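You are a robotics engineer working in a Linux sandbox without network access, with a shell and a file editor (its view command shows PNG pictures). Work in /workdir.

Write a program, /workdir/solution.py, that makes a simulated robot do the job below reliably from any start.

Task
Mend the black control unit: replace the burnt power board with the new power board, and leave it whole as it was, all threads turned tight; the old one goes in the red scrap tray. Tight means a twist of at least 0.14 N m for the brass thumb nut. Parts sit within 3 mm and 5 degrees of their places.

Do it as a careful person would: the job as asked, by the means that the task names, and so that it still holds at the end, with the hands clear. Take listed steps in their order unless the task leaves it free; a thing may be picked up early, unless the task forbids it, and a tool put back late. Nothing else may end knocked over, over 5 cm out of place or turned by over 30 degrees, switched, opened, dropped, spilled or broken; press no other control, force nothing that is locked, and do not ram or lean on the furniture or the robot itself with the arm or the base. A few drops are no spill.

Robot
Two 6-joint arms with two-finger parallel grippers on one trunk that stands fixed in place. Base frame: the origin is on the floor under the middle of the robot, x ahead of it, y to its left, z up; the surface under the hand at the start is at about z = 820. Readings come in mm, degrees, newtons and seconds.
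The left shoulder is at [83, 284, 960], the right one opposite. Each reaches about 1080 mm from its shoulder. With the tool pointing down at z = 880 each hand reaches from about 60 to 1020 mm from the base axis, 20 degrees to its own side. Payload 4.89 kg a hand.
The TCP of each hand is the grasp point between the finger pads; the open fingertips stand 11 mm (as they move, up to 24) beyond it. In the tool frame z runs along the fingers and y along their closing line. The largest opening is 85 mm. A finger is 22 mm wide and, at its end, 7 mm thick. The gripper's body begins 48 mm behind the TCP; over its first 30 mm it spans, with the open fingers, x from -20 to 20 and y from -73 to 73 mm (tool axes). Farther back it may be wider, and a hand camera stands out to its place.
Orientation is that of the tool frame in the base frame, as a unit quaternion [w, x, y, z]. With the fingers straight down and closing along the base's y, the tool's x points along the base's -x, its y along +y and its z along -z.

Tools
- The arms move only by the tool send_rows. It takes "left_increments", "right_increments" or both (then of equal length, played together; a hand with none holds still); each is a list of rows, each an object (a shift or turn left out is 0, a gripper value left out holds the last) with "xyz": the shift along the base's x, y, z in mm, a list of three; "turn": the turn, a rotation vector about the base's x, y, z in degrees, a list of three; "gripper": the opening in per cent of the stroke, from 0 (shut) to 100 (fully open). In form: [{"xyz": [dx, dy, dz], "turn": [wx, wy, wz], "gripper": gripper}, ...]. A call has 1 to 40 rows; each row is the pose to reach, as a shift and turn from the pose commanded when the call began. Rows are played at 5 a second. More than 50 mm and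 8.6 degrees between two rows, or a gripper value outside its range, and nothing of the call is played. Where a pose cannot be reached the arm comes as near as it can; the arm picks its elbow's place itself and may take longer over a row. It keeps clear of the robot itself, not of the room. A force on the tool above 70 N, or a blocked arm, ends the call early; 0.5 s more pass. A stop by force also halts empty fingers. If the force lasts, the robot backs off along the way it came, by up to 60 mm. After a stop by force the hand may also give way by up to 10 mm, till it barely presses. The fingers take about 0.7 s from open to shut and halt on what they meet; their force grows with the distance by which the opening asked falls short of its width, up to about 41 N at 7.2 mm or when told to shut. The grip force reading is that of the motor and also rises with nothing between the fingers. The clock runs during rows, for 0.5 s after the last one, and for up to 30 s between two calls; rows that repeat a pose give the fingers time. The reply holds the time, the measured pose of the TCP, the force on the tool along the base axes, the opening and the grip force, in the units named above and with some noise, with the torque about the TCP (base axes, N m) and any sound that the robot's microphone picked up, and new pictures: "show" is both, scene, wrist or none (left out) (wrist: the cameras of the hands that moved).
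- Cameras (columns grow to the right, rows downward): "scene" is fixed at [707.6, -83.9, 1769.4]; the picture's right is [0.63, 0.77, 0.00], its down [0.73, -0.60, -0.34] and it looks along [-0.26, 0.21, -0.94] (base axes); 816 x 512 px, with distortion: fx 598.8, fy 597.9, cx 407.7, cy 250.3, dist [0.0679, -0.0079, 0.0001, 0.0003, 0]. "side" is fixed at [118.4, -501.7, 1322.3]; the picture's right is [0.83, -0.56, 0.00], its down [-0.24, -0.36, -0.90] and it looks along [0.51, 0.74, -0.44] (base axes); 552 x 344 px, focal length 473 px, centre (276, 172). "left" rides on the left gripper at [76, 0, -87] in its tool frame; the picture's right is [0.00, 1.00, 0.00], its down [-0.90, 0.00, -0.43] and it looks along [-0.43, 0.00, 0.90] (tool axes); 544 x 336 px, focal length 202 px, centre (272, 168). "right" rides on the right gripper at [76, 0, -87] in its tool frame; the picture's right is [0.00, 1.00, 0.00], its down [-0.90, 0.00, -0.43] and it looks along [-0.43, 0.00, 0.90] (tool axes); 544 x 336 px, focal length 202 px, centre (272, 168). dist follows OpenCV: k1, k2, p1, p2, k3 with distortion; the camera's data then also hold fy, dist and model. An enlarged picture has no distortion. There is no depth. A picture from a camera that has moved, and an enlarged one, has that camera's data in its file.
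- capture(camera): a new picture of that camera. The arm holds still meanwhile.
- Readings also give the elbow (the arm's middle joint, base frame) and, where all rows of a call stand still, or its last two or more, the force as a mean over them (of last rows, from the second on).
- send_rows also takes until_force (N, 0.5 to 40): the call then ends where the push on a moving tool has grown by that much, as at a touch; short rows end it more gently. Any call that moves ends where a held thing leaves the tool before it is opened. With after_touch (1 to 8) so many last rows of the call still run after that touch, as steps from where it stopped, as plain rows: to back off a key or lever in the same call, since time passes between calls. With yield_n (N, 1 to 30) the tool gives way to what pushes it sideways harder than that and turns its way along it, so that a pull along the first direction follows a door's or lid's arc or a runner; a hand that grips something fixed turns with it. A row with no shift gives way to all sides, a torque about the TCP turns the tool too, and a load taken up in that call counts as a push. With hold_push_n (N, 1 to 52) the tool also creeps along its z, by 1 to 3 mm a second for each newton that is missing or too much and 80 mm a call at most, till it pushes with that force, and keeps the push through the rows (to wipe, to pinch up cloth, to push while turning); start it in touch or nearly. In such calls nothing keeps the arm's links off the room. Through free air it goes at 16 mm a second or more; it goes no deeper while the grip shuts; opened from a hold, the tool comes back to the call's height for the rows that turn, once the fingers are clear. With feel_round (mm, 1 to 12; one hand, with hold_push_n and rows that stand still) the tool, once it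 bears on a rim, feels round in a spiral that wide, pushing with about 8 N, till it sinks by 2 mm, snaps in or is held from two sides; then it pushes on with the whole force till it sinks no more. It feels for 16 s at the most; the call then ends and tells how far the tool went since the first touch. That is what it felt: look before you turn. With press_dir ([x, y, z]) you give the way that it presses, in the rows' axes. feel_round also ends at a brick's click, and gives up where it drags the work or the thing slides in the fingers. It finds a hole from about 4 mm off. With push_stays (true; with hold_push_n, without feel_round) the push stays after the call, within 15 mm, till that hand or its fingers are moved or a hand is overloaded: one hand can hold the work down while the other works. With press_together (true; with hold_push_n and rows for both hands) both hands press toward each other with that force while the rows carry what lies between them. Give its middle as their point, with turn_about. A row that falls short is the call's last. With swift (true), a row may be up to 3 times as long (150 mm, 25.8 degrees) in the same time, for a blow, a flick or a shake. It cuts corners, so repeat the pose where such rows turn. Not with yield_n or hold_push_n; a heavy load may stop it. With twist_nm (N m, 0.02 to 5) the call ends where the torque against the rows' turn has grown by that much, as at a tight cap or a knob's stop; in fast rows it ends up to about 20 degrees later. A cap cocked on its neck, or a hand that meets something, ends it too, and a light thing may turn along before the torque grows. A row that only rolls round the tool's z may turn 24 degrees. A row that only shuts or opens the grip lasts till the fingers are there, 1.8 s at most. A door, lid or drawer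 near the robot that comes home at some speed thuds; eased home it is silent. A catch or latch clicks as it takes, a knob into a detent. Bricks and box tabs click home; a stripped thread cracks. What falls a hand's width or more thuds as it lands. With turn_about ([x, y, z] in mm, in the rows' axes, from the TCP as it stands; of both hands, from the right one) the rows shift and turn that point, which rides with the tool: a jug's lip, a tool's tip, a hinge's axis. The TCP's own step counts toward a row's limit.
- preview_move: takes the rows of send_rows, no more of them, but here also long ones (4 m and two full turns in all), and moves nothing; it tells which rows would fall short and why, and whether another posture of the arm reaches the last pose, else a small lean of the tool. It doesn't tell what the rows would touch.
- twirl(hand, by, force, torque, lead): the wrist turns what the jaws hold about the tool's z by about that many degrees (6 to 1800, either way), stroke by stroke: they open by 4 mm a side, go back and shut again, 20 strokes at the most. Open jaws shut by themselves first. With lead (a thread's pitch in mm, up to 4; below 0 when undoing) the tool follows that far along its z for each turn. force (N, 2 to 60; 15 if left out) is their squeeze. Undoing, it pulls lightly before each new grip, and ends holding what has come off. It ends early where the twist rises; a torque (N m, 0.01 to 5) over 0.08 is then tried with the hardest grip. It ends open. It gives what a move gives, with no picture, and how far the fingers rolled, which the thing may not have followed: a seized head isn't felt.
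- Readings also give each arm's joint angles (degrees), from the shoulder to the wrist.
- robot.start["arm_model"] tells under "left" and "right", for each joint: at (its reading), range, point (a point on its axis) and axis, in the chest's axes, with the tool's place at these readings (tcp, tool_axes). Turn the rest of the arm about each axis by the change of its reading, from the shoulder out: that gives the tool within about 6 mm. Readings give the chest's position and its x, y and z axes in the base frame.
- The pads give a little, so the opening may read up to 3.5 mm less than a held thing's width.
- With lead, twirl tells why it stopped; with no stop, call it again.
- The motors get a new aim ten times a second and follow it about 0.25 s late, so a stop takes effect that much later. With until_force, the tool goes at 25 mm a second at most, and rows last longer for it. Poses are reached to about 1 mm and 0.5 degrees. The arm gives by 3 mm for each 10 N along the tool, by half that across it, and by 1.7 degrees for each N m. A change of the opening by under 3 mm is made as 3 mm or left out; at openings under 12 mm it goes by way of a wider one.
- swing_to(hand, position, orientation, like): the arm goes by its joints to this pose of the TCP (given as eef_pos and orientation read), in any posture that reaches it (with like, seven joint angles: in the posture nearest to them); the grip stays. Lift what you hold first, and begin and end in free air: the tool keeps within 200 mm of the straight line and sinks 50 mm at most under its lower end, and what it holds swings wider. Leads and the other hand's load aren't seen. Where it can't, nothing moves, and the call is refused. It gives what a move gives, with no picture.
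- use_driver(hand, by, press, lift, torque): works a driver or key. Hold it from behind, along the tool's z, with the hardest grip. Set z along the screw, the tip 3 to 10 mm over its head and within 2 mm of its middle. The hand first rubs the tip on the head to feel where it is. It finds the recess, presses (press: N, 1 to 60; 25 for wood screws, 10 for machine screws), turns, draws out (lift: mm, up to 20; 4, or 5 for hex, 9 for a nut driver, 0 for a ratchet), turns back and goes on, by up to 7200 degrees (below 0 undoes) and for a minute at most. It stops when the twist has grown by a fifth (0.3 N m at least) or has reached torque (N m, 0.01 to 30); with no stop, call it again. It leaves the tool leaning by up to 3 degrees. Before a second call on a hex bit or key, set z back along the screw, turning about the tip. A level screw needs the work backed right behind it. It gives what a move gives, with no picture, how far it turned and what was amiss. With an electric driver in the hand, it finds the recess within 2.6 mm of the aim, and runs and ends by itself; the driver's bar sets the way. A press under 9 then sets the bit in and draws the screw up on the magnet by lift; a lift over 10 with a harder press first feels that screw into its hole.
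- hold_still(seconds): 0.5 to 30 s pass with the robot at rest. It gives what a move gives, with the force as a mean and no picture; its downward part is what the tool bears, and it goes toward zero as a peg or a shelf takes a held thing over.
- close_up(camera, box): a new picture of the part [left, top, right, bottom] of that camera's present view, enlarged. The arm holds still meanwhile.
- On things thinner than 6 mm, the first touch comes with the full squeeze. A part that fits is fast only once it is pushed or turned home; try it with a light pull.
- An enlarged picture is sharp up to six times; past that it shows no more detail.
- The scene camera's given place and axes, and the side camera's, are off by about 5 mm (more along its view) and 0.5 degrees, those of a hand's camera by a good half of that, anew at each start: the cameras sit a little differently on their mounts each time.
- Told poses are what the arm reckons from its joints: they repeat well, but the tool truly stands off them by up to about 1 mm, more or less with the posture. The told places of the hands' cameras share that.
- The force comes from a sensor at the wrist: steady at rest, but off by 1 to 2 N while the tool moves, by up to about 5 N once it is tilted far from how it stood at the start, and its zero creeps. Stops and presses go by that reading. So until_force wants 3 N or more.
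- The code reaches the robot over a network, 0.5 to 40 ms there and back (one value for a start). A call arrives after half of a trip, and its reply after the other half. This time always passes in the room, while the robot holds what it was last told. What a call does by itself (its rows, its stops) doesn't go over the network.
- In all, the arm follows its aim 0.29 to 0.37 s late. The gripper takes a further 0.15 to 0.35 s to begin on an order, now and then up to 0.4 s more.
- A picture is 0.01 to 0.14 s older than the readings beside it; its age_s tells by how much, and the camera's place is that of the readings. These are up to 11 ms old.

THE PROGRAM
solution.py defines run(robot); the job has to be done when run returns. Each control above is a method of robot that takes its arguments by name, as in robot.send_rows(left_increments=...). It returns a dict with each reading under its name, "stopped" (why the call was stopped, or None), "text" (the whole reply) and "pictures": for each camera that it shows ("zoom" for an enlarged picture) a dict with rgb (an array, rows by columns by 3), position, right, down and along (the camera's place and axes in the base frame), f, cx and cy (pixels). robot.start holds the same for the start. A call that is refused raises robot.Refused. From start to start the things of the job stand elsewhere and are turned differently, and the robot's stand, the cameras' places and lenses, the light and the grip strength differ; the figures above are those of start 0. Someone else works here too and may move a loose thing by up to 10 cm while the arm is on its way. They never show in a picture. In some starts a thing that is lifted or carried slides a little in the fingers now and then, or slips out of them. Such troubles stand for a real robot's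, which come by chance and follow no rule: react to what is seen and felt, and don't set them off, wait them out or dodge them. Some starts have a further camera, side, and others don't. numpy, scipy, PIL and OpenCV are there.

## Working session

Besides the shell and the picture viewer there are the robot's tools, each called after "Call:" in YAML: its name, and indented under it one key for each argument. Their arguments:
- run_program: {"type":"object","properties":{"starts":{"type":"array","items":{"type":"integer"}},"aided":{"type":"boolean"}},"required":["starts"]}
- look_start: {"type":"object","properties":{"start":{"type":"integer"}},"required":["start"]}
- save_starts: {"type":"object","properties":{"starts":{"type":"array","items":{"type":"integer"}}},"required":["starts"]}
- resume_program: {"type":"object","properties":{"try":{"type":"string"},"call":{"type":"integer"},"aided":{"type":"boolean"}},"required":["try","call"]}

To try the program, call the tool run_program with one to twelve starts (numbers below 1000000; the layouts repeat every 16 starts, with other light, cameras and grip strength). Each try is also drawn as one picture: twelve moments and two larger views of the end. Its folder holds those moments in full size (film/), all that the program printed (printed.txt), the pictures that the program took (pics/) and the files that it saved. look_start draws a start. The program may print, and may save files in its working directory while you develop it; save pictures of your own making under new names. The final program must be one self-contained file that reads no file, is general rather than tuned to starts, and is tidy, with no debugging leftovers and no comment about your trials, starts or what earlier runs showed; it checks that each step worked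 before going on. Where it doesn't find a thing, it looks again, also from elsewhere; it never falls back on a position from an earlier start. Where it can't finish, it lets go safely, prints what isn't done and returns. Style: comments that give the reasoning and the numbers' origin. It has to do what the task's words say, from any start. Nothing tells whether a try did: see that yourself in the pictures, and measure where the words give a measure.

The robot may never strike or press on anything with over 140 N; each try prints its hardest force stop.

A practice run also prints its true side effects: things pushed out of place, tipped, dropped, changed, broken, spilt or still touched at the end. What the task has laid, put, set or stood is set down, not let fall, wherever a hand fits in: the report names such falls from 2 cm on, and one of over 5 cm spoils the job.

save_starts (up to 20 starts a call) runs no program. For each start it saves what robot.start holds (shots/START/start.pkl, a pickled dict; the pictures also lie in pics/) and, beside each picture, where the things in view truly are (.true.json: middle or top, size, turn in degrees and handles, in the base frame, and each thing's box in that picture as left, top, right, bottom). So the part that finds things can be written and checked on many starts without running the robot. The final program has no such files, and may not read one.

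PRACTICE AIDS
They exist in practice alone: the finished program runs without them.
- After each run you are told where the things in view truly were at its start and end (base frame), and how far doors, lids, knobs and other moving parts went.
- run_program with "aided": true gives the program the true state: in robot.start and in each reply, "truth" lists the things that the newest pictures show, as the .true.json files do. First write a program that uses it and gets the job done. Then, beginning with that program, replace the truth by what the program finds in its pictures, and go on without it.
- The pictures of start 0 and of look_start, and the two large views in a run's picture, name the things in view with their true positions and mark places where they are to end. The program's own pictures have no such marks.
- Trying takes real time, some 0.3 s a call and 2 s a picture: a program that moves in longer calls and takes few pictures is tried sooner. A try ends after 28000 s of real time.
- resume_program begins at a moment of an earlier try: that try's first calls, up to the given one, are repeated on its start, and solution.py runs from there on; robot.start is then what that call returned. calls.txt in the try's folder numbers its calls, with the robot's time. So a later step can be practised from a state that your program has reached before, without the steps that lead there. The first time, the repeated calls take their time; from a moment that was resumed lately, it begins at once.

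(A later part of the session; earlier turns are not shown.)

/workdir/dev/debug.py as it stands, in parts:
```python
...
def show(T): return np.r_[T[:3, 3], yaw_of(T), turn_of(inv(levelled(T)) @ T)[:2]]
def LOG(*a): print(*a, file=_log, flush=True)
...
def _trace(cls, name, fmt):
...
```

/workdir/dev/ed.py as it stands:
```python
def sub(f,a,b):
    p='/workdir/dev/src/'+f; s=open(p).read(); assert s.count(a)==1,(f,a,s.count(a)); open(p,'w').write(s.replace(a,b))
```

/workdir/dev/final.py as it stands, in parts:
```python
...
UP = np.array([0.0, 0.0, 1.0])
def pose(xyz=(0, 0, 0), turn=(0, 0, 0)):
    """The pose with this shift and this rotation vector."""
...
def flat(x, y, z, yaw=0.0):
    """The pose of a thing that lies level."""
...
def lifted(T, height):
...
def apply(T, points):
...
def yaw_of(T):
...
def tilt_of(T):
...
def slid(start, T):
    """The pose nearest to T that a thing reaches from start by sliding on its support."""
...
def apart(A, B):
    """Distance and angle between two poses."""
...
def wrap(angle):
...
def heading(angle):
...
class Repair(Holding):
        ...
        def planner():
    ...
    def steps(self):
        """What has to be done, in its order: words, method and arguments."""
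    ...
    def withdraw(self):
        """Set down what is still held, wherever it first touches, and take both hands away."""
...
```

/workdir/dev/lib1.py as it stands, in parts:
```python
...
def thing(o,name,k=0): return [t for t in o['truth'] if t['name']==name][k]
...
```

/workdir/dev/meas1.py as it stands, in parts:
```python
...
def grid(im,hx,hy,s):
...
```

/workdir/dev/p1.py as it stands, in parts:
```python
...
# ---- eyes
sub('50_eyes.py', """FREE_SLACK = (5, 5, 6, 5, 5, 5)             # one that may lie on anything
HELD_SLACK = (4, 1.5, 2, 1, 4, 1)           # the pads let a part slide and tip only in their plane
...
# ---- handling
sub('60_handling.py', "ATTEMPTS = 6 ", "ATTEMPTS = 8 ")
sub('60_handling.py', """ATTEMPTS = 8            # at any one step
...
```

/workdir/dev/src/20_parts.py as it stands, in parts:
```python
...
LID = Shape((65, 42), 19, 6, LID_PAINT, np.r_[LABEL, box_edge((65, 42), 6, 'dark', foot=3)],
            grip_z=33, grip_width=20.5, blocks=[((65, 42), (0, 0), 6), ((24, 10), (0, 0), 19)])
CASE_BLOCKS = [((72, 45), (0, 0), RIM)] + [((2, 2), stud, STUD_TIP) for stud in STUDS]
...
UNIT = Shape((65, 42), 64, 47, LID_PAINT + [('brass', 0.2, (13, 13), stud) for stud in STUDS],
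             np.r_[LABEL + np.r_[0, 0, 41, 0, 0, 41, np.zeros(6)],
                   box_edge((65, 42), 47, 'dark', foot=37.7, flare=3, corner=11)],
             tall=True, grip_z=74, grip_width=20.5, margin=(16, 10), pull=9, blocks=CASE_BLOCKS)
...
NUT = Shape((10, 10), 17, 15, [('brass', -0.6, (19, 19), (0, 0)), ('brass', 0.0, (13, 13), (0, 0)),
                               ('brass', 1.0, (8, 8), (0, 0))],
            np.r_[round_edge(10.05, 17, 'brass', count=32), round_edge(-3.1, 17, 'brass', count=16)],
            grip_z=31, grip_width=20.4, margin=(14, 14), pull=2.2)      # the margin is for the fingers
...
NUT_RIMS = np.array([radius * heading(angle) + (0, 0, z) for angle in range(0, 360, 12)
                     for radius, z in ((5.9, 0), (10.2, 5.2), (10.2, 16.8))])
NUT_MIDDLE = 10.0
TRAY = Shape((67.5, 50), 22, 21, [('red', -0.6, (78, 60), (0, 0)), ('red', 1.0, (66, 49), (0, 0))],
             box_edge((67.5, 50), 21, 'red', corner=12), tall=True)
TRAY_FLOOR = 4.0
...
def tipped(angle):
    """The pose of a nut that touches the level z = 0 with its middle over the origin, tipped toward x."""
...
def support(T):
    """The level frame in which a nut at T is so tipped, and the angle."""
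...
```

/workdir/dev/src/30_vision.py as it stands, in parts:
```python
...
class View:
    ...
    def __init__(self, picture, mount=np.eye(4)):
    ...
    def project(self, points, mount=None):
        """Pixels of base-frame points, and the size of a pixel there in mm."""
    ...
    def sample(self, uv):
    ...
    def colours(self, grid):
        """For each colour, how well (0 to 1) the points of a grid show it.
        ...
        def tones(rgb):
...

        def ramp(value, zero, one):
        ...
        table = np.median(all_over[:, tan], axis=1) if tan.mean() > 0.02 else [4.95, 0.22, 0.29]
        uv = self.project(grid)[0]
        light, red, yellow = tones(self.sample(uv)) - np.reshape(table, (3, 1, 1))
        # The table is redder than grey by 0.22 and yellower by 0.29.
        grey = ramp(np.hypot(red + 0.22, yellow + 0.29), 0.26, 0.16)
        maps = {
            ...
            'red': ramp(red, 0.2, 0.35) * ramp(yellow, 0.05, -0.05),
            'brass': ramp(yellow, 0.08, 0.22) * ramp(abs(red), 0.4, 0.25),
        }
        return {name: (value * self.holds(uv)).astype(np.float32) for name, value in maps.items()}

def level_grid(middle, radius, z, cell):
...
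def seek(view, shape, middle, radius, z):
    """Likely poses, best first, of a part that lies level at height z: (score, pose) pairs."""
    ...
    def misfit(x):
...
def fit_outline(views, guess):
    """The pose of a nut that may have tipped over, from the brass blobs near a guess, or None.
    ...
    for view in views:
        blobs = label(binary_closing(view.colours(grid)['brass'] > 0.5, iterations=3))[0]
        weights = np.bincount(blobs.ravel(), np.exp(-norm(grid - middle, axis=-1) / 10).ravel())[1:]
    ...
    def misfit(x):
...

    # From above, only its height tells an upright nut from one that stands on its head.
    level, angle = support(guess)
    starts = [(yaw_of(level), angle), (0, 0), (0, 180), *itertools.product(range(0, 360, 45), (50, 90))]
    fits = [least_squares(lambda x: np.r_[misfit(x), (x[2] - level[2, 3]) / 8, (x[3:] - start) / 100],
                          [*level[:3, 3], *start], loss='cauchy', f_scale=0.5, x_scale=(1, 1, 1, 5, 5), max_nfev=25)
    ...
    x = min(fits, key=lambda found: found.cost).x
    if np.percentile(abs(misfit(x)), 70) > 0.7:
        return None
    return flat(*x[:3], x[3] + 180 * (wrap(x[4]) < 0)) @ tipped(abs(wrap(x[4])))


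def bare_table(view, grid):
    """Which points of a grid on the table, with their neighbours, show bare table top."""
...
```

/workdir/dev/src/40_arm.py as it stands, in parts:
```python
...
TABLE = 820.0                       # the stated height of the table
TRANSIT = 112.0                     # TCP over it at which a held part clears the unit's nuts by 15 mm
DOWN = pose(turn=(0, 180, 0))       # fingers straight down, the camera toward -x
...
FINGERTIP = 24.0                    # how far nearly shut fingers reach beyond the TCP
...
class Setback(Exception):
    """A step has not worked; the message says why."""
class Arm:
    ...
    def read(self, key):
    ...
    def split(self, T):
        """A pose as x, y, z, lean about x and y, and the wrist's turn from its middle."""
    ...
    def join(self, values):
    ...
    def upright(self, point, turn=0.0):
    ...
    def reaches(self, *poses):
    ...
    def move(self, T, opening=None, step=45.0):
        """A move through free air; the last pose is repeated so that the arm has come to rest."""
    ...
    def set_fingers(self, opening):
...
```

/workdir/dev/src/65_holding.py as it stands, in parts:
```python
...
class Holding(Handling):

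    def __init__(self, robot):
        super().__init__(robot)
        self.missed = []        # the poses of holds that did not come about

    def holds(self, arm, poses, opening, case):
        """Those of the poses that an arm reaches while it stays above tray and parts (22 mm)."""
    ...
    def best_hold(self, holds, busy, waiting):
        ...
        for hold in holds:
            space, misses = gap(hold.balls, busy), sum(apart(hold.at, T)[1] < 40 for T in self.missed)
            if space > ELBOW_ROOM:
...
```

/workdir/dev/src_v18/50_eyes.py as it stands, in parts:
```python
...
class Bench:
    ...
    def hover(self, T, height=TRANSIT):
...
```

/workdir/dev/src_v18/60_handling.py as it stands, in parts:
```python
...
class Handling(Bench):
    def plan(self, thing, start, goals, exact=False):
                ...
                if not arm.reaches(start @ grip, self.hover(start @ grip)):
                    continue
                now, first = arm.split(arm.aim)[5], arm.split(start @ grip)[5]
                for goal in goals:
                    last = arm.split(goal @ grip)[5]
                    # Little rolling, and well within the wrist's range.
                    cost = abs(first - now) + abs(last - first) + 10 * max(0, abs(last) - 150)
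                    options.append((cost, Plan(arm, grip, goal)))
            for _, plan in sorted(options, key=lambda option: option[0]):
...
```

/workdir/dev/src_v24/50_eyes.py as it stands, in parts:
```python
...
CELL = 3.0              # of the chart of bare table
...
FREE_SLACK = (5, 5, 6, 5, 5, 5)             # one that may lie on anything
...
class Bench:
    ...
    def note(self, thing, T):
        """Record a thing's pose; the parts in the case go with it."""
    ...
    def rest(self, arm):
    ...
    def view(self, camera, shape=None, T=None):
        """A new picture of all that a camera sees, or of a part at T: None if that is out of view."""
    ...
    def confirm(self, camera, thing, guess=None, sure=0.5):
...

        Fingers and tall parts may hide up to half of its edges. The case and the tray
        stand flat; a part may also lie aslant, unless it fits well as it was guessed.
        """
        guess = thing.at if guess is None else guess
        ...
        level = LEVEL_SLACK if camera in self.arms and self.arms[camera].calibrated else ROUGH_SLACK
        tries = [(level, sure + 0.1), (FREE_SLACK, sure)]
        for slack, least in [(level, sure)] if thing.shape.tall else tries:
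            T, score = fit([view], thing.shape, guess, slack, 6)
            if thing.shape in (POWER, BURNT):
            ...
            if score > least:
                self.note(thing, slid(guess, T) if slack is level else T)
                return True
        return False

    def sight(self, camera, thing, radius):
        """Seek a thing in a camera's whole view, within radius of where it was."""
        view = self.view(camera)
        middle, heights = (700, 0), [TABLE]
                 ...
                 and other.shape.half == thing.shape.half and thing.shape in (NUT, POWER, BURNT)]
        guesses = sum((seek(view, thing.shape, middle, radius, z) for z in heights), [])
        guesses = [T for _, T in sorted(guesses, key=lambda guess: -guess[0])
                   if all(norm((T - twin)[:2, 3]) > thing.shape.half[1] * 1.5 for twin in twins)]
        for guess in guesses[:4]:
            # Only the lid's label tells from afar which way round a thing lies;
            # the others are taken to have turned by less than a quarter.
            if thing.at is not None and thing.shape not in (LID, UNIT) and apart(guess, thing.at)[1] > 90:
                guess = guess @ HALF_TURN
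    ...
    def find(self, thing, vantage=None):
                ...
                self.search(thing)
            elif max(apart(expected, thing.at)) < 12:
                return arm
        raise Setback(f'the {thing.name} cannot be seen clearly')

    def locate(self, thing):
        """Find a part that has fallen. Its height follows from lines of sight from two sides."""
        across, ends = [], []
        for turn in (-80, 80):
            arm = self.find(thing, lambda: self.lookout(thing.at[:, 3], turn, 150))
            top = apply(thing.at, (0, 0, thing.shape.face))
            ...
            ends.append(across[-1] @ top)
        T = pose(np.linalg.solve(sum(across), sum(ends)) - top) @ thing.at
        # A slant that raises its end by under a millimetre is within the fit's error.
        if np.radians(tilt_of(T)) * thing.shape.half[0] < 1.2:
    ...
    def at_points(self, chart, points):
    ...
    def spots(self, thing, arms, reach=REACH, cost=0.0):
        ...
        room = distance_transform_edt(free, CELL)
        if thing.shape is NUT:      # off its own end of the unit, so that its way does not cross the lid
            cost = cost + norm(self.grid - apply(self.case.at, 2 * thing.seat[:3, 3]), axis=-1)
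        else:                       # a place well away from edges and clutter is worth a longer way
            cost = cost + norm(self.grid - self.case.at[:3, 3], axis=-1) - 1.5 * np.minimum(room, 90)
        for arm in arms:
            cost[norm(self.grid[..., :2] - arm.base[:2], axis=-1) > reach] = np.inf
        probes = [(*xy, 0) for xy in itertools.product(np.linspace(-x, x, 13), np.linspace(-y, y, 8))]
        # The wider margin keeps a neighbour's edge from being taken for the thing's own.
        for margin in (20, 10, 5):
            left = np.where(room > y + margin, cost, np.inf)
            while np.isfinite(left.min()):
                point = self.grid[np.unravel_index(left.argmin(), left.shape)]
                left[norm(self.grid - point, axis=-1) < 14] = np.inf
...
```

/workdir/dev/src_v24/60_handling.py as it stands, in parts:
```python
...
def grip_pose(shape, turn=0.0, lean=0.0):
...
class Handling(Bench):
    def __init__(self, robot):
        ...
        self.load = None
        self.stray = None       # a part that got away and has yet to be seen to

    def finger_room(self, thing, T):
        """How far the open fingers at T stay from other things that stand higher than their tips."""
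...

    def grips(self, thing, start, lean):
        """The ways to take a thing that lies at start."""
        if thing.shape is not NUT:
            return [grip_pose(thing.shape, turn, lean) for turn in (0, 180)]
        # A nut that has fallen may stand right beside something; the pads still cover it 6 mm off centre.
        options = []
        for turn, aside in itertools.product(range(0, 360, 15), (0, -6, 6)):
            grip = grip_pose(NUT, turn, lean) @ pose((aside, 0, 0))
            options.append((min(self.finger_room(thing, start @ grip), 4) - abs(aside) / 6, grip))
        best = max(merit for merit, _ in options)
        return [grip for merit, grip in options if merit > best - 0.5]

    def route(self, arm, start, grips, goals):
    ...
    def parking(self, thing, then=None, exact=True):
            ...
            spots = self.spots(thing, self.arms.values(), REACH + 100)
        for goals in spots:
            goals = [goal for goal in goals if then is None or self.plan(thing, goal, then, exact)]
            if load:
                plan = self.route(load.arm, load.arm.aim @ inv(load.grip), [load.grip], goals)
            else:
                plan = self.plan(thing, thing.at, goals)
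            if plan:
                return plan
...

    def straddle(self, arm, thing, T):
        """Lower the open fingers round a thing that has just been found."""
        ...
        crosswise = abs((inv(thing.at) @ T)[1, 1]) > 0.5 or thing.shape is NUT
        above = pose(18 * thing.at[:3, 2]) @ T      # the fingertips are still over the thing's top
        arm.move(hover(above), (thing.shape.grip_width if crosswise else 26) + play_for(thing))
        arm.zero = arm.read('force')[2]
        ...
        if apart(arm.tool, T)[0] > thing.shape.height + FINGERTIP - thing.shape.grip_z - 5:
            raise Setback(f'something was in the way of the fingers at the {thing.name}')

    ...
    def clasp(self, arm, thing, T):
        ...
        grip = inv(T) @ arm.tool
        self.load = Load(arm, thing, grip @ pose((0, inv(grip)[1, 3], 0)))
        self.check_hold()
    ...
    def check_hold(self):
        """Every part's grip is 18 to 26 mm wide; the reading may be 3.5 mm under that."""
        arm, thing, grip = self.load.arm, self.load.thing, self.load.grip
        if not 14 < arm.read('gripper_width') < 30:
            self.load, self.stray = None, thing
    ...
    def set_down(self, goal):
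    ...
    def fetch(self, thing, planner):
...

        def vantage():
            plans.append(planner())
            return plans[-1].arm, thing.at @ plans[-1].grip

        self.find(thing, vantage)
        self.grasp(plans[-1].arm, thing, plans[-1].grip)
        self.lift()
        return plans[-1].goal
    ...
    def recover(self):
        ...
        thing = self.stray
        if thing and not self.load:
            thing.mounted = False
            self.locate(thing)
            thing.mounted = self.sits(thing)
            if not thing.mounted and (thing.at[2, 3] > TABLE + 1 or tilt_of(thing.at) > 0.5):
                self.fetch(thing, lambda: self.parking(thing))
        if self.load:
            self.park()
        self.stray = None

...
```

View /workdir/dev/a.png

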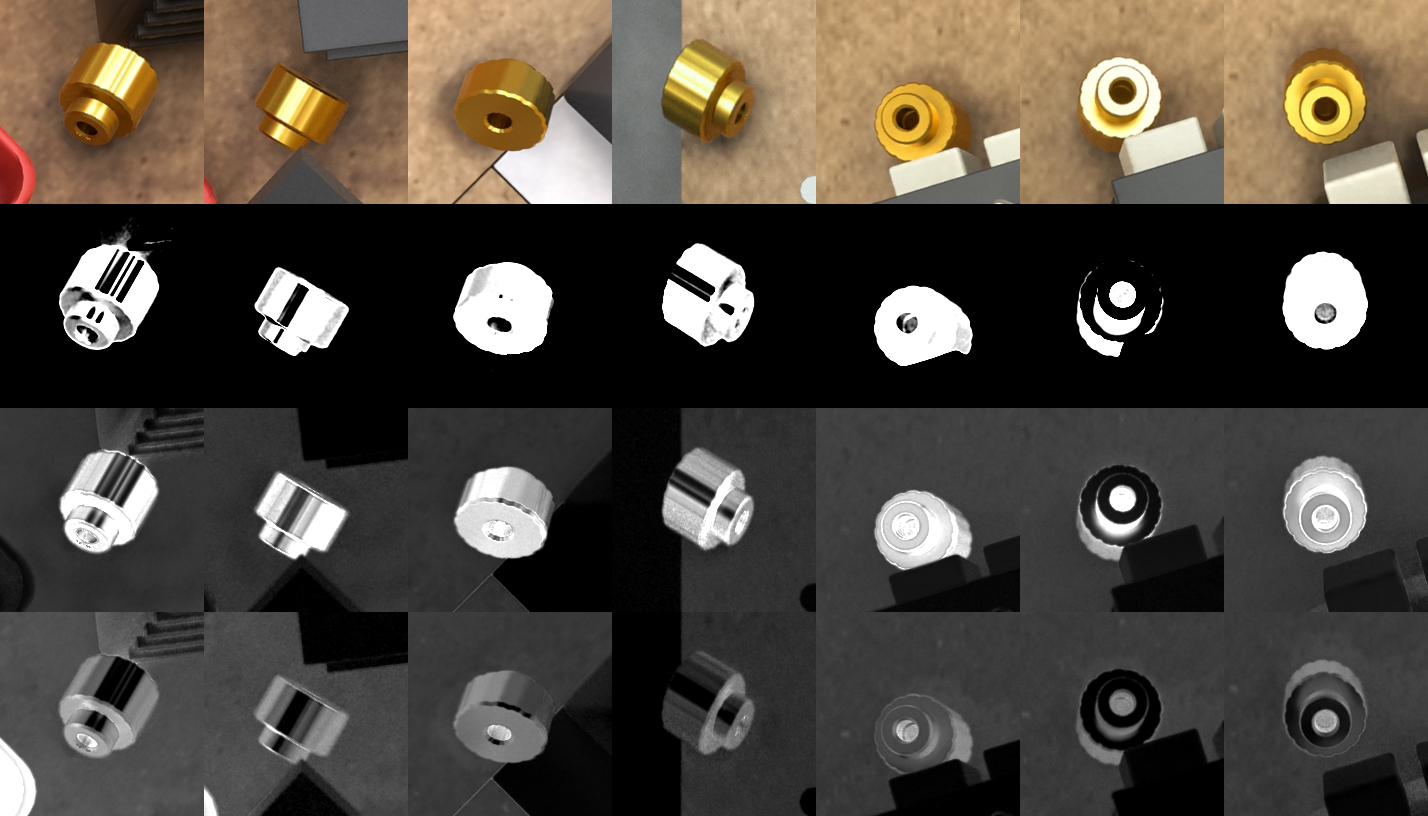

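```bash
cd /workdir/dev; python - <<'E'
from ed import sub
sub('30_vision.py','''        uv = self.project(grid)[0]
        light, red, yellow = tones(self.sample(uv)) - np.reshape(table, (3, 1, 1))
''','''        uv = self.project(grid)[0]
        rgb = self.sample(uv)
        light, red, yellow = tones(rgb) - np.reshape(table, (3, 1, 1))
''')
sub('30_vision.py','''ramp(abs(red), 0.4, 0.25),
''','''ramp(abs(red), 0.4, 0.25),
            'brass or glare': (yellow > 0.3) & (red > -0.35) | (rgb[..., :2].min(axis=-1) > 249),
''')
sub('30_vision.py',"view.colours(grid)['brass'] > 0.5, iterations=3))[0]","view.colours(grid)['brass or glare'], iterations=5))[0]")
sub('30_vision.py','''    # From above, only its height tells an upright nut from one that stands on its head.
    level, angle = support(guess)
    starts = [(yaw_of(level), angle), (0, 0), (0, 180), *itertools.product(range(0, 360, 45), (50, 90))]
''','''    # It rests on its collar, on collar and body at 50 degrees, or on its side. On its head,
    # it has the same outline from above as upright.
    level, angle = support(guess)
    starts = [(yaw_of(level), angle), (0, 180 * (angle > 135)), *itertools.product(range(0, 360, 45), (50, 90))]
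''')
sub('30_vision.py','''    if np.percentile(abs(misfit(x)), 70) > 0.7:
''','''    if np.percentile(abs(misfit(x)), 70) > 0.7 or abs(x[2] - level[2, 3]) > 20:
''')
E
python t15.py
```

```text
022_start53 135 0.22 [512.5 -31.5 818.8] yaw -60 tip 96 0.2s
022_start53 140 0.23 None 0.2s
022_start63 457 0.19 [816.9  38.7 820.2] yaw 145 tip 37 0.2s
022_start63 468 0.22 None 0.2s
022_start51 134 0.2 [ 727.8 -154.6  813.3] yaw -149 tip 92 0.2s
022_start51 141 0.28 None 0.2s
022_start51 145 0.25 [ 725.5 -133.8  804.6] yaw -150 tip 90 0.2s
022_start51 174 0.21 [ 730.1 -158.   807. ] yaw -148 tip 92 0.2s
022_start51 178 0.22 [ 727.2 -154.2  812.1] yaw -147 tip 93 0.2s
022_start51 184 0.3 [ 727.9 -160.5  808.9] yaw -146 tip 94 0.2s
022_start51 201 0.31 [ 734.7 -149.5  813.5] yaw -149 tip 92 0.2s
  multi [ 729.3 -150.8  819.9] yaw 92 tip 17 [ 729.3 -151.5  818. ] yaw 82 tip 13
022_start57 100 0.22 [ 693.1 -227.   809.3] yaw 141 tip 5 0.2s
022_start57 102 0.2 [ 696.6 -228.8  806.3] yaw -1 tip 0 0.2s
022_start57 104 0.2 [ 696.2 -225.6  814.6] yaw -5 tip 0 0.2s
  multi [ 695.4 -226.   814.5] yaw 72 tip 7 [ 695.8 -225.7  815.2] yaw 17 tip 1
```

```bash
cd /workdir/dev; cat > t17.py <<'E'
exec(open('/workdir/dev/t15.py').read().split("if __name__")[0])
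run='022_start51'; m=[f for f in fits(run) if len(f['calls'])>1][0]['mount']; V=[load(run,c,m) for c in (134,174,178,184,201,207,213,232)]
middle=np.array([729.3,-151.2,830]); grid=level_grid(middle,40,830,.4); D=np.array([heading(a)[:2] for a in range(0,360,10)]).T; ex=[]
for v in V:
    blobs=label(binary_closing(v.colours(grid)['brass or glare'],iterations=5))[0]; w=np.bincount(blobs.ravel(),np.exp(-norm(grid-middle,axis=-1)/10).ravel())[1:]
    ex.append((v.project(grid[blobs==w.argmax()+1])[0]@D).max(0))
def mis(x):
    R=np.array([r*heading(a)+(0,0,z) for a in range(0,360,12) for r,z in ((x[5],0),(x[6],x[7]),(x[6],x[8]))])
    rims=apply(flat(*x[:4])@tipped(x[4]),R)
    return np.concatenate([((v.project(rims)[0]@D).max(0)-e)*v.project(middle)[1] for v,e in zip(V,ex)])
r=least_squares(mis,[729.3,-151.2,820,-149,90,5.9,10.2,5.2,16.8],loss='cauchy',f_scale=.5); print(r.x); print(mis(r.x).reshape(len(V),-1).mean(1),mis(r.x).reshape(len(V),-1).std(1))
E
python t17.py
```

```text
[ 728.6  -151.55  820.03 -149.14   90.67    6.45    9.84    4.44   15.96]
[ 0.02  0.09 -0.01  0.06 -0.03 -0.08 -0.09  0.2 ] [0.34 0.3  0.48 0.27 0.22 0.34 0.38 0.69]
```

```bash
cd /workdir/dev; sed -i 's/((5.9, 0), (10.2, 5.2), (10.2, 16.8))/((6.2, 0), (9.9, 4.8), (9.9, 16.3))/' src/20_parts.py; sed -i 's/at 50 degrees, or on/at 53 degrees, or on/; s/(50, 90))/(53, 90))/' src/30_vision.py; python t15.py
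```

```text
022_start53 135 0.22 [511.3 -30.  823.4] yaw -60 tip 96 0.2s
022_start53 140 0.23 [509.9 -28.6 819.6] yaw -59 tip 89 0.2s
022_start63 457 0.19 [815.8  39.3 822.1] yaw -55 tip 129 0.2s
022_start63 468 0.22 None 0.2s
022_start51 134 0.2 [ 728.3 -152.5  818.7] yaw -149 tip 92 0.2s
022_start51 141 0.28 [ 731.7 -159.   805.2] yaw -148 tip 91 0.2s
022_start51 145 0.25 [ 727.2 -149.6  816. ] yaw -151 tip 91 0.2s
022_start51 174 0.21 [ 729.3 -154.7  814.2] yaw -148 tip 92 0.2s
022_start51 178 0.22 [ 729.1 -151.7  818.8] yaw -147 tip 93 0.2s
022_start51 184 0.3 [ 728.5 -154.6  816.5] yaw -146 tip 92 0.2s
022_start51 201 0.31 [ 729.3 -151.   819.6] yaw -149 tip 91 0.2s
  multi [ 728.7 -151.6  820.6] yaw -149 tip 90 [ 728.9 -151.4  820.3] yaw -149 tip 91
022_start57 100 0.22 [ 697.  -224.9  819.4] yaw 164 tip 1 0.2s
022_start57 102 0.2 [ 696.  -226.6  813.6] yaw -179 tip 0 0.2s
022_start57 104 0.2 [ 696.  -227.6  820.8] yaw -5 tip 0 0.2s
  multi [ 695.7 -225.6  816.3] yaw 179 tip 1 [ 695.8 -225.8  816.1] yaw 179 tip 0
```

```bash
cd /workdir/dev; python - <<'E'
from ed import sub
sub('30_vision.py','(x[3:] - start) / 100],','(x[3:] - start) / (100, 20)],')
sub('50_eyes.py','''        Fingers and tall parts may hide up to half of its edges. The case and the tray
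        stand flat; a part may also lie aslant, unless it fits well as it was guessed.
        """''','''        Fingers and tall parts may hide up to half of its edges. The case and the tray stand flat;
        a part that does not fit well as it was guessed may lie aslant, and a nut any way up.
        """''')
sub('50_eyes.py','''        tries = [(level, sure + 0.1), (FREE_SLACK, sure)]
        for slack, least in [(level, sure)] if thing.shape.tall else tries:
''','''        tries = [(level, sure)] if thing.shape.tall else [(level, sure + 0.1), (FREE_SLACK, sure)]
        if thing.shape is NUT:
            tries = tries[:1] if tilt_of(guess) < TUMBLED else []
        for slack, least in tries:
''')
sub('50_eyes.py','''                self.note(thing, slid(guess, T) if slack is level else T)
                return True
        return False
''','''                self.note(thing, slid(guess, T) if slack is level else T)
                return True
        T = fit_outline([view], guess) if thing.shape is NUT else None
        if T is not None:
            self.note(thing, T)
        return T is not None
''')
sub('50_eyes.py','''        guesses = [T for _, T in sorted(guesses, key=lambda guess: -guess[0])
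                   if all(norm((T - twin)[:2, 3]) > thing.shape.half[1] * 1.5 for twin in twins)]
''','''
        def is_twin(T):
            uv, pixel = view.project([apply(P, (0, 0, thing.shape.face)) for P in (T, *twins)])
            return np.any(norm(uv[1:] - uv[0], axis=1) * pixel[0] < 1.5 * thing.shape.half[1])

        guesses = [T for _, T in sorted(guesses, key=lambda guess: -guess[0]) if not is_twin(T)]
''')
sub('50_eyes.py','''        guesses = sum((seek(view, thing.shape, middle, radius, z) for z in heights), [])

''','''        guesses = sum((seek(view, thing.shape, middle, radius, z) for z in heights), [])

''')
sub('50_eyes.py','''            if thing.at is not None and thing.shape not in (LID, UNIT) and apart''','''            if thing.at is not None and thing.shape not in (LID, UNIT, NUT) and apart''')
sub('50_eyes.py','''            elif max(apart(expected, thing.at)) < 12:
                return arm
''','''                continue
            distance, angle = apart(expected, thing.at)
            if thing.shape is NUT:      # its turn about its own axis does not show
                angle = abs(tilt_of(expected) - tilt_of(thing.at)) / 2
            if distance < 12 and angle < 12:
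                return arm
''')
sub('50_eyes.py','''        """Find a part that has fallen. Its height follows from lines of sight from two sides."""
        across, ends = [], []
        for turn in (-80, 80):
''','''        """Find a part that has fallen. Its height follows from lines of sight from three sides."""
        across, ends, views = [], [], []
        for turn in (-120, 0, 120):
''')
sub('50_eyes.py','''        T = pose(np.linalg.solve(sum(across), sum(ends)) - top) @ thing.at
''','''            if thing.shape is NUT:
                views.append(self.view(arm.name, NUT, thing.at))
                self.bare |= bare_table(self.view(arm.name), self.grid)
        T = pose(np.linalg.solve(sum(across), sum(ends)) - top) @ thing.at
        if thing.shape is NUT:
            T = fit_outline(views, T)
            if T is None:
                raise Setback(f'it is not clear how the {thing.name} lies')
            # On its head, its body stands 4 mm lower than it can upright.
            if tilt_of(T) < TUMBLED and T[2, 3] < TABLE - 2:
                T = flat(*T[:2, 3], TABLE) @ tipped(180)
''')
sub('20_parts.py','''NUT_MIDDLE = 10.0
''','''NUT_MIDDLE = 10.0
TUMBLED = 25.0      # tilted by less, a nut rocks back onto its collar
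''')

sub('60_handling.py','''    def grips(self, thing, start, lean):
        """The ways to take a thing that lies at start."""
        if thing.shape is not NUT:
            return [grip_pose(thing.shape, turn, lean) for turn in (0, 180)]
        # A nut that has fallen may stand right beside something; the pads still cover it 6 mm off centre.
        options = []
        for turn, aside in itertools.product(range(0, 360, 15), (0, -6, 6)):
            grip = grip_pose(NUT, turn, lean) @ pose((aside, 0, 0))
            options.append((min(self.finger_room(thing, start @ grip), 4) - abs(aside) / 6, grip))
        best = max(merit for merit, _ in options)
        return [grip for merit, grip in options if merit > best - 0.5]
''','''    def nut_room(self, nut, poses):
        """How well the fingers at each of the poses get round a nut, up to 6 for the best.

        Where the table is not known to be bare, there may be something that is not of the job.
        """
        depth = distance_transform_edt(self.bare, CELL) - distance_transform_edt(~self.bare, CELL)
        merits = []
        for T in poses:
            charted = self.at_points(depth, apply(T, [(0, -20, FINGERTIP), (0, 20, FINGERTIP)])).min()
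            misses = sum(apart(T, P)[0] < 12 and abs(T[:3, 1] @ P[:3, 1]) > 0.9 for P in self.missed)
            merits.append(min(self.finger_room(nut, T), 4) + np.clip(charted / 4, -2, 2) - 5 * misses)
        return np.array(merits)

    def grips(self, thing, start, lean):
        """The ways to take a thing that lies at start."""
        if thing.shape is not NUT:
            return [grip_pose(thing.shape, turn, lean) for turn in (0, 180)]
        # A nut that has fallen may stand right beside something; the pads still cover it 6 mm off centre.
        turns, asides = np.mgrid[0:360:15, -6:7:6].reshape(2, -1)
        level, faults = start, abs(asides) / 6
        if tilt_of(start) > TUMBLED:    # it is taken lower, and best along or across its axis
            level, faults = lifted(support(start)[0], -4), faults + abs(np.sin(np.radians(2 * turns)))
        poses = [level @ grip_pose(NUT, turn, lean) @ pose((aside, 0, 0)) for turn, aside in zip(turns, asides)]
        merits = self.nut_room(thing, poses) - faults
        return [inv(start) @ T for T in itertools.compress(poses, merits > merits.max() - 0.5)]
''')
sub('60_handling.py','''        self.stray = None       # a part that got away and has yet to be seen to
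''','''        self.stray = None       # a part that got away and has yet to be seen to
        self.missed = []        # poses at which a grip or a hold did not come about
''')
sub('65_holding.py','''    def __init__(self, robot):
        super().__init__(robot)
        self.missed = []        # the poses of holds that did not come about

''','')
sub('65_holding.py','''sum(apart(hold.at, T)[1] < 40 for T in self.missed)''','''sum(apart(hold.at, T)[1] < 35 for T in self.missed)''')
sub('60_handling.py','''    def straddle(self, arm, thing, T):''','''    def righting(self, nut):
        """A plan that tips a tumbled nut toward upright, or else takes it to where that can be done.

        Taken across its body, 4 mm from the fingers' end, it can be tipped by 65 degrees: from
        a lean of 25 with the camera low to one of 40 the other way. It rocks on to its next rest.
        """
        angle = support(nut.at)[1]
        tip = min(angle, 65)
        grip = (pose((0, 0, NUT_MIDDLE), (0, 25 / 65 * tip - angle, 0))
                @ flat(0, 0, FINGERTIP - 4, 180) @ DOWN)

        def clear(arm, T):
            balls = arm.balls(T, 32) if arm.reaches(T, hover(T)) else np.c_[[self.case.at[:, 3]]]
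            beyond = abs(apply(inv(self.case.at), balls[:, :3])) - (*CASE_BLOCKS[0][0], UNIT.height)
            return np.all(norm(np.maximum(beyond, 0), axis=1) > balls[:, 3])

        T = nut.at @ grip
        arms = [arm for arm in self.arms.values() if clear(arm, T) and self.nut_room(nut, [T])[0] > 3.5]
        for spot in itertools.islice(self.spots(nut, [self.hand]), 150):
            for arm in arms:
                goals = [goal @ tipped(angle - tip) for goal in spot]
                plan = self.route(arm, nut.at, [grip], [goal for goal in goals if clear(arm, goal @ grip)])
                if plan:
                    return plan
            if not arms:
                goals = [goal @ tipped(angle) for goal in spot]
                plan = self.plan(nut, nut.at, [goal for goal in goals if clear(self.hand, goal @ grip)])
                if plan:
                    return plan
        raise Setback(f'there is no place where the {nut.name} can be stood up')

    def straddle(self, arm, thing, T):''')
sub('60_handling.py','''        above = pose(18 * thing.at[:3, 2]) @ T      # the fingertips are still over the thing's top
''','''        # From here the fingertips are still over the thing's top.
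        above = lifted(T, 22) if tilt_of(thing.at) > TUMBLED else pose(18 * thing.at[:3, 2]) @ T
''')
sub('60_handling.py','''            raise Setback(f'something was in the way of the fingers''','''            self.missed.append(T)
            raise Setback(f'something was in the way of the fingers''')
sub('60_handling.py','''grip @ pose((0, inv(grip)[1, 3], 0)))''','''grip @ pose((0, apply(inv(grip), UP * thing.shape.height / 2)[1], 0)))''')
sub('60_handling.py','''        """Every part's grip is 18 to 26 mm wide; the reading may be 3.5 mm under that."""''','''        """Every part's grip is 17 to 26 mm wide; the reading may be 3.5 mm under that."""''')
sub('60_handling.py','if not 14 < arm.read','if not 12 < arm.read')
sub('60_handling.py','''        def vantage():
            plans.append(planner())
            return plans[-1].arm, thing.at @ plans[-1].grip
''','''        def vantage():
            if tilt_of(thing.at) > TUMBLED and thing is not self.stray:
                self.stray = thing
                raise Setback(f'the {thing.name} has tipped over')
            plans.append(planner())
            return plans[-1].arm, thing.at @ plans[-1].grip
''')
sub('60_handling.py','''        if thing and not self.load:
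            thing.mounted = False
            self.locate(thing)
            thing.mounted = self.sits(thing)
''','''        if thing and not self.load:
            thing.mounted = False
            self.locate(thing)
            for _ in range(5):
                if thing.shape is NUT and tilt_of(thing.at) > TUMBLED:
                    self.set_down(self.fetch(thing, lambda: self.righting(thing)))
                    self.locate(thing)
            thing.mounted = self.sits(thing)
''')
E
cd ..; sh dev/build.sh final
```

```text
1752 solution.py
```

```bash
cd /workdir/dev; python - <<'E'
from ed import sub
sub('30_vision.py','''    return flat(*x[:3], x[3] + 180 * (wrap(x[4]) < 0)) @ tipped(abs(wrap(x[4])))
''','''    x[3:] = x[3] + 180 * (wrap(x[4]) < 0), abs(wrap(x[4]))
    if abs(x[4] - 90) > 90 - TUMBLED:       # it stands on one of its ends
        end = 180 * round(x[4] / 180)
        x[2:] = x[2] + apply(tipped(x[4]) - tipped(end), UP * NUT_MIDDLE)[2], yaw_of(level), end
    if len(views) == 1:     # one picture tells its distance badly, so it keeps its height
        way = x[:3] + UP * NUT_MIDDLE - views[0].told[:3, 3]
        x[:3] += way * (level[2, 3] - x[2]) / way[2]
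    return flat(*x[:4]) @ tipped(x[4])
''')
sub('60_handling.py','''            balls = arm.balls(T, 32) if arm.reaches(T, hover(T)) else np.c_[[self.case.at[:, 3]]]
''','''            if not arm.reaches(T, hover(T)):
                return False
            balls = arm.balls(T, 32)
''')
sub('60_handling.py','''        for goals in spots:
            goals = [goal for goal in goals if then is None or self.plan(thing, goal, then, exact)]
            if load:
                plan = self.route(load.arm, load.arm.aim @ inv(load.grip), [load.grip], goals)
            else:
                plan = self.plan(thing, thing.at, goals)
''','''        now = load.arm.aim @ inv(load.grip) if load else thing.at
        lie = tipped(support(now)[1]) if thing.shape is NUT and tilt_of(now) > TUMBLED else np.eye(4)
        for goals in spots:
            goals = [goal @ lie for goal in goals if then is None or self.plan(thing, goal, then, exact)]
            plan = self.route(load.arm, now, [load.grip], goals) if load else self.plan(thing, now, goals)
''')
E
cat > x3.py <<'E'

# ---- nut dropping drill ----
_trace(Repair, 'righting', lambda s, r, t: (r.arm.name, 'from %.0f to %.0f' % (tilt_of(t.at), tilt_of(r.goal)), 'lean %.0f' % (180 - tilt_of(t.at @ r.grip)), r.goal[:3, 3]))
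def _truth(robot):
    return [(t['centre'], t['tilt']) for t in robot.capture(camera='scene')['truth'] if 'nut' in t['name'] and t['centre'][2] != 875]
def _run(robot):
    rep = Repair(robot); rng = np.random.default_rng(int(np.asarray(robot.start['pictures']['scene']['rgb']).sum()))
    for s in rep.steps()[:4]: rep.persist(*s[1:])
    nut, hand = rep.nuts[0], rep.hand
    for k in range(6):
        try:
            rep.persist(lambda: rep.fetch(nut, lambda: rep.parking(nut)))
            for _ in range(200):
                p = rep.case.at[:3, 3] + rng.uniform(60, 150) * heading(rng.uniform(0, 360)); p[2] = TABLE + TRANSIT
                T = hand.join(np.r_[p, rng.normal(size=2) * 18, rng.uniform(-120, 120)])
                if hand.reaches(T) and tilt_of(T) > 145 and rep.at_points(distance_transform_edt(rep.bare, CELL), p) > 70: break
            hand.move(T); hand.set_fingers(40); hand.set_fingers(0); hand.set_fingers(0)
            LOG('DROP', _n['call'], p, 'TRUTH', _truth(robot))
            try: rep.check_hold()
            except Setback: pass
            rep.persist(rep.recover)
            rep.rest(hand); LOG('AFTER', _n['call'], show(nut.at), 'TRUTH', _truth(robot))
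        except Setback as e:
            print('failed', e); break
    rep.withdraw()
E
cd ..; sh dev/build.sh dev/x3.py; python dev/t15.py | head -3
```

```text
1847 solution.py
022_start53 135 0.22 [512.5 -31.5 820. ] yaw -60 tip 95 0.2s
022_start53 140 0.23 [509.9 -28.7 820. ] yaw -59 tip 89 0.2s
022_start63 457 0.19 [817.   38.9 820. ] yaw 135 tip 45 0.2s
```

Call:
run_program:
  starts: [53,63,50]
  aided: true

```text
start 53: the program ran to its end; ended at 1298 s after 1464 calls; force stops 0; side effects: none; picture: runs/025_start53/film.png
truly, at the start (base frame, mm): control unit case middle [579.0, -96.0, 850.0], turned -7.0 degrees; new power board middle [703.0, -21.0, 831.0], turned -77.0 degrees; control unit lid middle [572.0, -95.0, 870.0], turned -7.0 degrees; brass thumb nut middle [521.0, -89.0, 875.0], turned -7.0 degrees; brass thumb nut middle [624.0, -101.0, 875.0], turned -7.0 degrees; ctl scrap top [413.0, 5.0, 824.0], turned -45.0 degrees; steel parts dish middle [608.0, 184.0, 841.0], turned -45.0 degrees; red scrap tray middle [413.0, 5.0, 831.0], turned -45.0 degrees; soft paint brush middle [749.0, 255.0, 828.0], turned -37.0 degrees; clear glass fuse middle [751.0, 47.0, 825.0], turned -33.0 degrees; smoky glass fuse middle [770.0, 79.0, 825.0], turned -59.0 degrees; wash bowl middle [788.0, 393.0, 854.0], turned -45.0 degrees
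truly, at the end (base frame, mm): control unit case middle [578.0, -96.0, 850.0], turned -7.0 degrees; new power board middle [703.0, -21.0, 831.0], turned -76.0 degrees; control unit lid middle [572.0, -96.0, 870.0], turned -7.0 degrees; brass thumb nut middle [520.0, -89.0, 875.0], turned -7.0 degrees; brass thumb nut middle [616.0, -155.0, 828.0], turned 148.0 degrees; ctl scrap top [413.0, 5.0, 824.0], turned -45.0 degrees
truly, parts that move: power lock switch turns from -13 (shut) to 13 (open) degrees: -13 at the start, -13 to -13 on the way, -13 at the end; throttle knob turns from 0 (shut) to 230 (open) degrees: 0 at the start, 0 to 0 on the way, 0 at the end
Trying again: the first thumb nut cannot be seen clearly.
Trying again: the first thumb nut cannot be seen clearly.
Trying again: the first thumb nut cannot be seen clearly.
Trying again: the first thumb nut cannot be seen clearly.
Trying again: the first thumb nut cannot be seen clearly.
Trying again: the first thumb nut cannot be seen clearly.
Trying again: the first thumb nut cannot be seen clearly.
failed the first thumb nut cannot be seen clearly

start 63: the program ran to its end; ended at 876 s after 665 calls; force stops 0; side effects: none; picture: runs/025_start63/film.png
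truly, at the start (base frame, mm): control unit case middle [704.0, -73.0, 850.0], turned 28.0 degrees; new power board middle [558.0, -24.0, 831.0], turned -88.0 degrees; control unit lid middle [699.0, -76.0, 870.0], turned 28.0 degrees; brass thumb nut middle [653.0, -101.0, 875.0], turned 28.0 degrees; brass thumb nut middle [745.0, -51.0, 875.0], turned 28.0 degrees; ctl scrap top [467.0, 73.0, 824.0], turned -150.0 degrees; red scrap tray middle [467.0, 73.0, 831.0], turned -150.0 degrees; steel parts dish middle [643.0, 219.0, 841.0], turned -45.0 degrees; clear glass fuse middle [787.0, 82.0, 825.0], turned -33.0 degrees; smoky glass fuse middle [805.0, 115.0, 825.0], turned -59.0 degrees; soft paint brush middle [785.0, 290.0, 828.0], turned -37.0 degrees; power lock switch middle [866.0, 44.0, 853.0], turned to -13.0 degrees (shut -13.0, open 13.0); throttle knob middle [900.0, 9.0, 860.0], turned to 0.0 degrees (shut 0.0, open 230.0); test throttle box middle [887.0, 18.0, 834.0], turned -45.0 degrees
truly, at the end (base frame, mm): control unit case middle [704.0, -73.0, 850.0], turned 29.0 degrees; new power board middle [560.0, -24.0, 831.0], turned -88.0 degrees; control unit lid middle [699.0, -76.0, 870.0], turned 29.0 degrees; brass thumb nut middle [653.0, -101.0, 875.0], turned 29.0 degrees; brass thumb nut middle [799.0, 2.0, 828.0], turned -97.0 degrees; ctl scrap top [467.0, 73.0, 824.0], turned -150.0 degrees
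truly, parts that move: power lock switch turns from -13 (shut) to 13 (open) degrees: -13 at the start, -13 to -13 on the way, -13 at the end; throttle knob turns from 0 (shut) to 230 (open) degrees: 0 at the start, 0 to 0 on the way, 0 at the end

start 50: the program ran to its end; ended at 826 s after 701 calls; force stops 0; side effects: ctl nut1 on the floor; picture: runs/025_start50/film.png
truly, at the start (base frame, mm): control unit case middle [562.0, -63.0, 850.0], turned 23.0 degrees; new power board middle [420.0, -5.0, 831.0], turned -144.0 degrees; control unit lid middle [556.0, -65.0, 870.0], turned 23.0 degrees; brass thumb nut middle [509.0, -85.0, 875.0], turned 23.0 degrees; brass thumb nut middle [604.0, -45.0, 875.0], turned 23.0 degrees; ctl scrap top [502.0, 99.0, 824.0], turned -45.0 degrees; steel parts dish middle [608.0, 184.0, 841.0], turned -45.0 degrees; red scrap tray middle [502.0, 99.0, 831.0], turned -45.0 degrees; soft paint brush middle [749.0, 255.0, 828.0], turned -37.0 degrees; clear glass fuse middle [751.0, 47.0, 825.0], turned -33.0 degrees; smoky glass fuse middle [770.0, 79.0, 825.0], turned -59.0 degrees; throttle knob middle [865.0, -26.0, 860.0], turned to 0.0 degrees (shut 0.0, open 230.0); power lock switch middle [830.0, 9.0, 853.0], turned to -13.0 degrees (shut -13.0, open 13.0); test throttle box middle [852.0, -17.0, 834.0], turned -45.0 degrees
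truly, at the end (base frame, mm): control unit case middle [563.0, -67.0, 850.0], turned 18.0 degrees; new power board middle [420.0, -5.0, 831.0], turned -144.0 degrees; control unit lid middle [556.0, -69.0, 870.0], turned 18.0 degrees; brass thumb nut middle [507.0, -86.0, 875.0], turned 17.0 degrees; brass thumb nut middle [-855.0, -1020.0, 10.0], turned 34.0 degrees; ctl scrap top [502.0, 99.0, 824.0], turned -45.0 degrees
truly, parts that move: throttle knob turns from 0 (shut) to 230 (open) degrees: 0 at the start, 0 to 0 on the way, 0 at the end; power lock switch turns from -13 (shut) to 13 (open) degrees: -13 at the start, -13 to -13 on the way, -13 at the end
Trying again: something was in the way of the fingers at the first thumb nut.
Trying again: the first thumb nut does not come free.
Trying again: the first thumb nut does not come free.
Trying again: the first thumb nut does not come free.
Trying again: the first thumb nut does not come free.
Trying again: the first thumb nut does not come free.
Trying again: the first thumb nut does not come free.
Trying again: the first thumb nut does not come free.
Trying again: the first thumb nut does not come free.
failed the first thumb nut does not come free
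```

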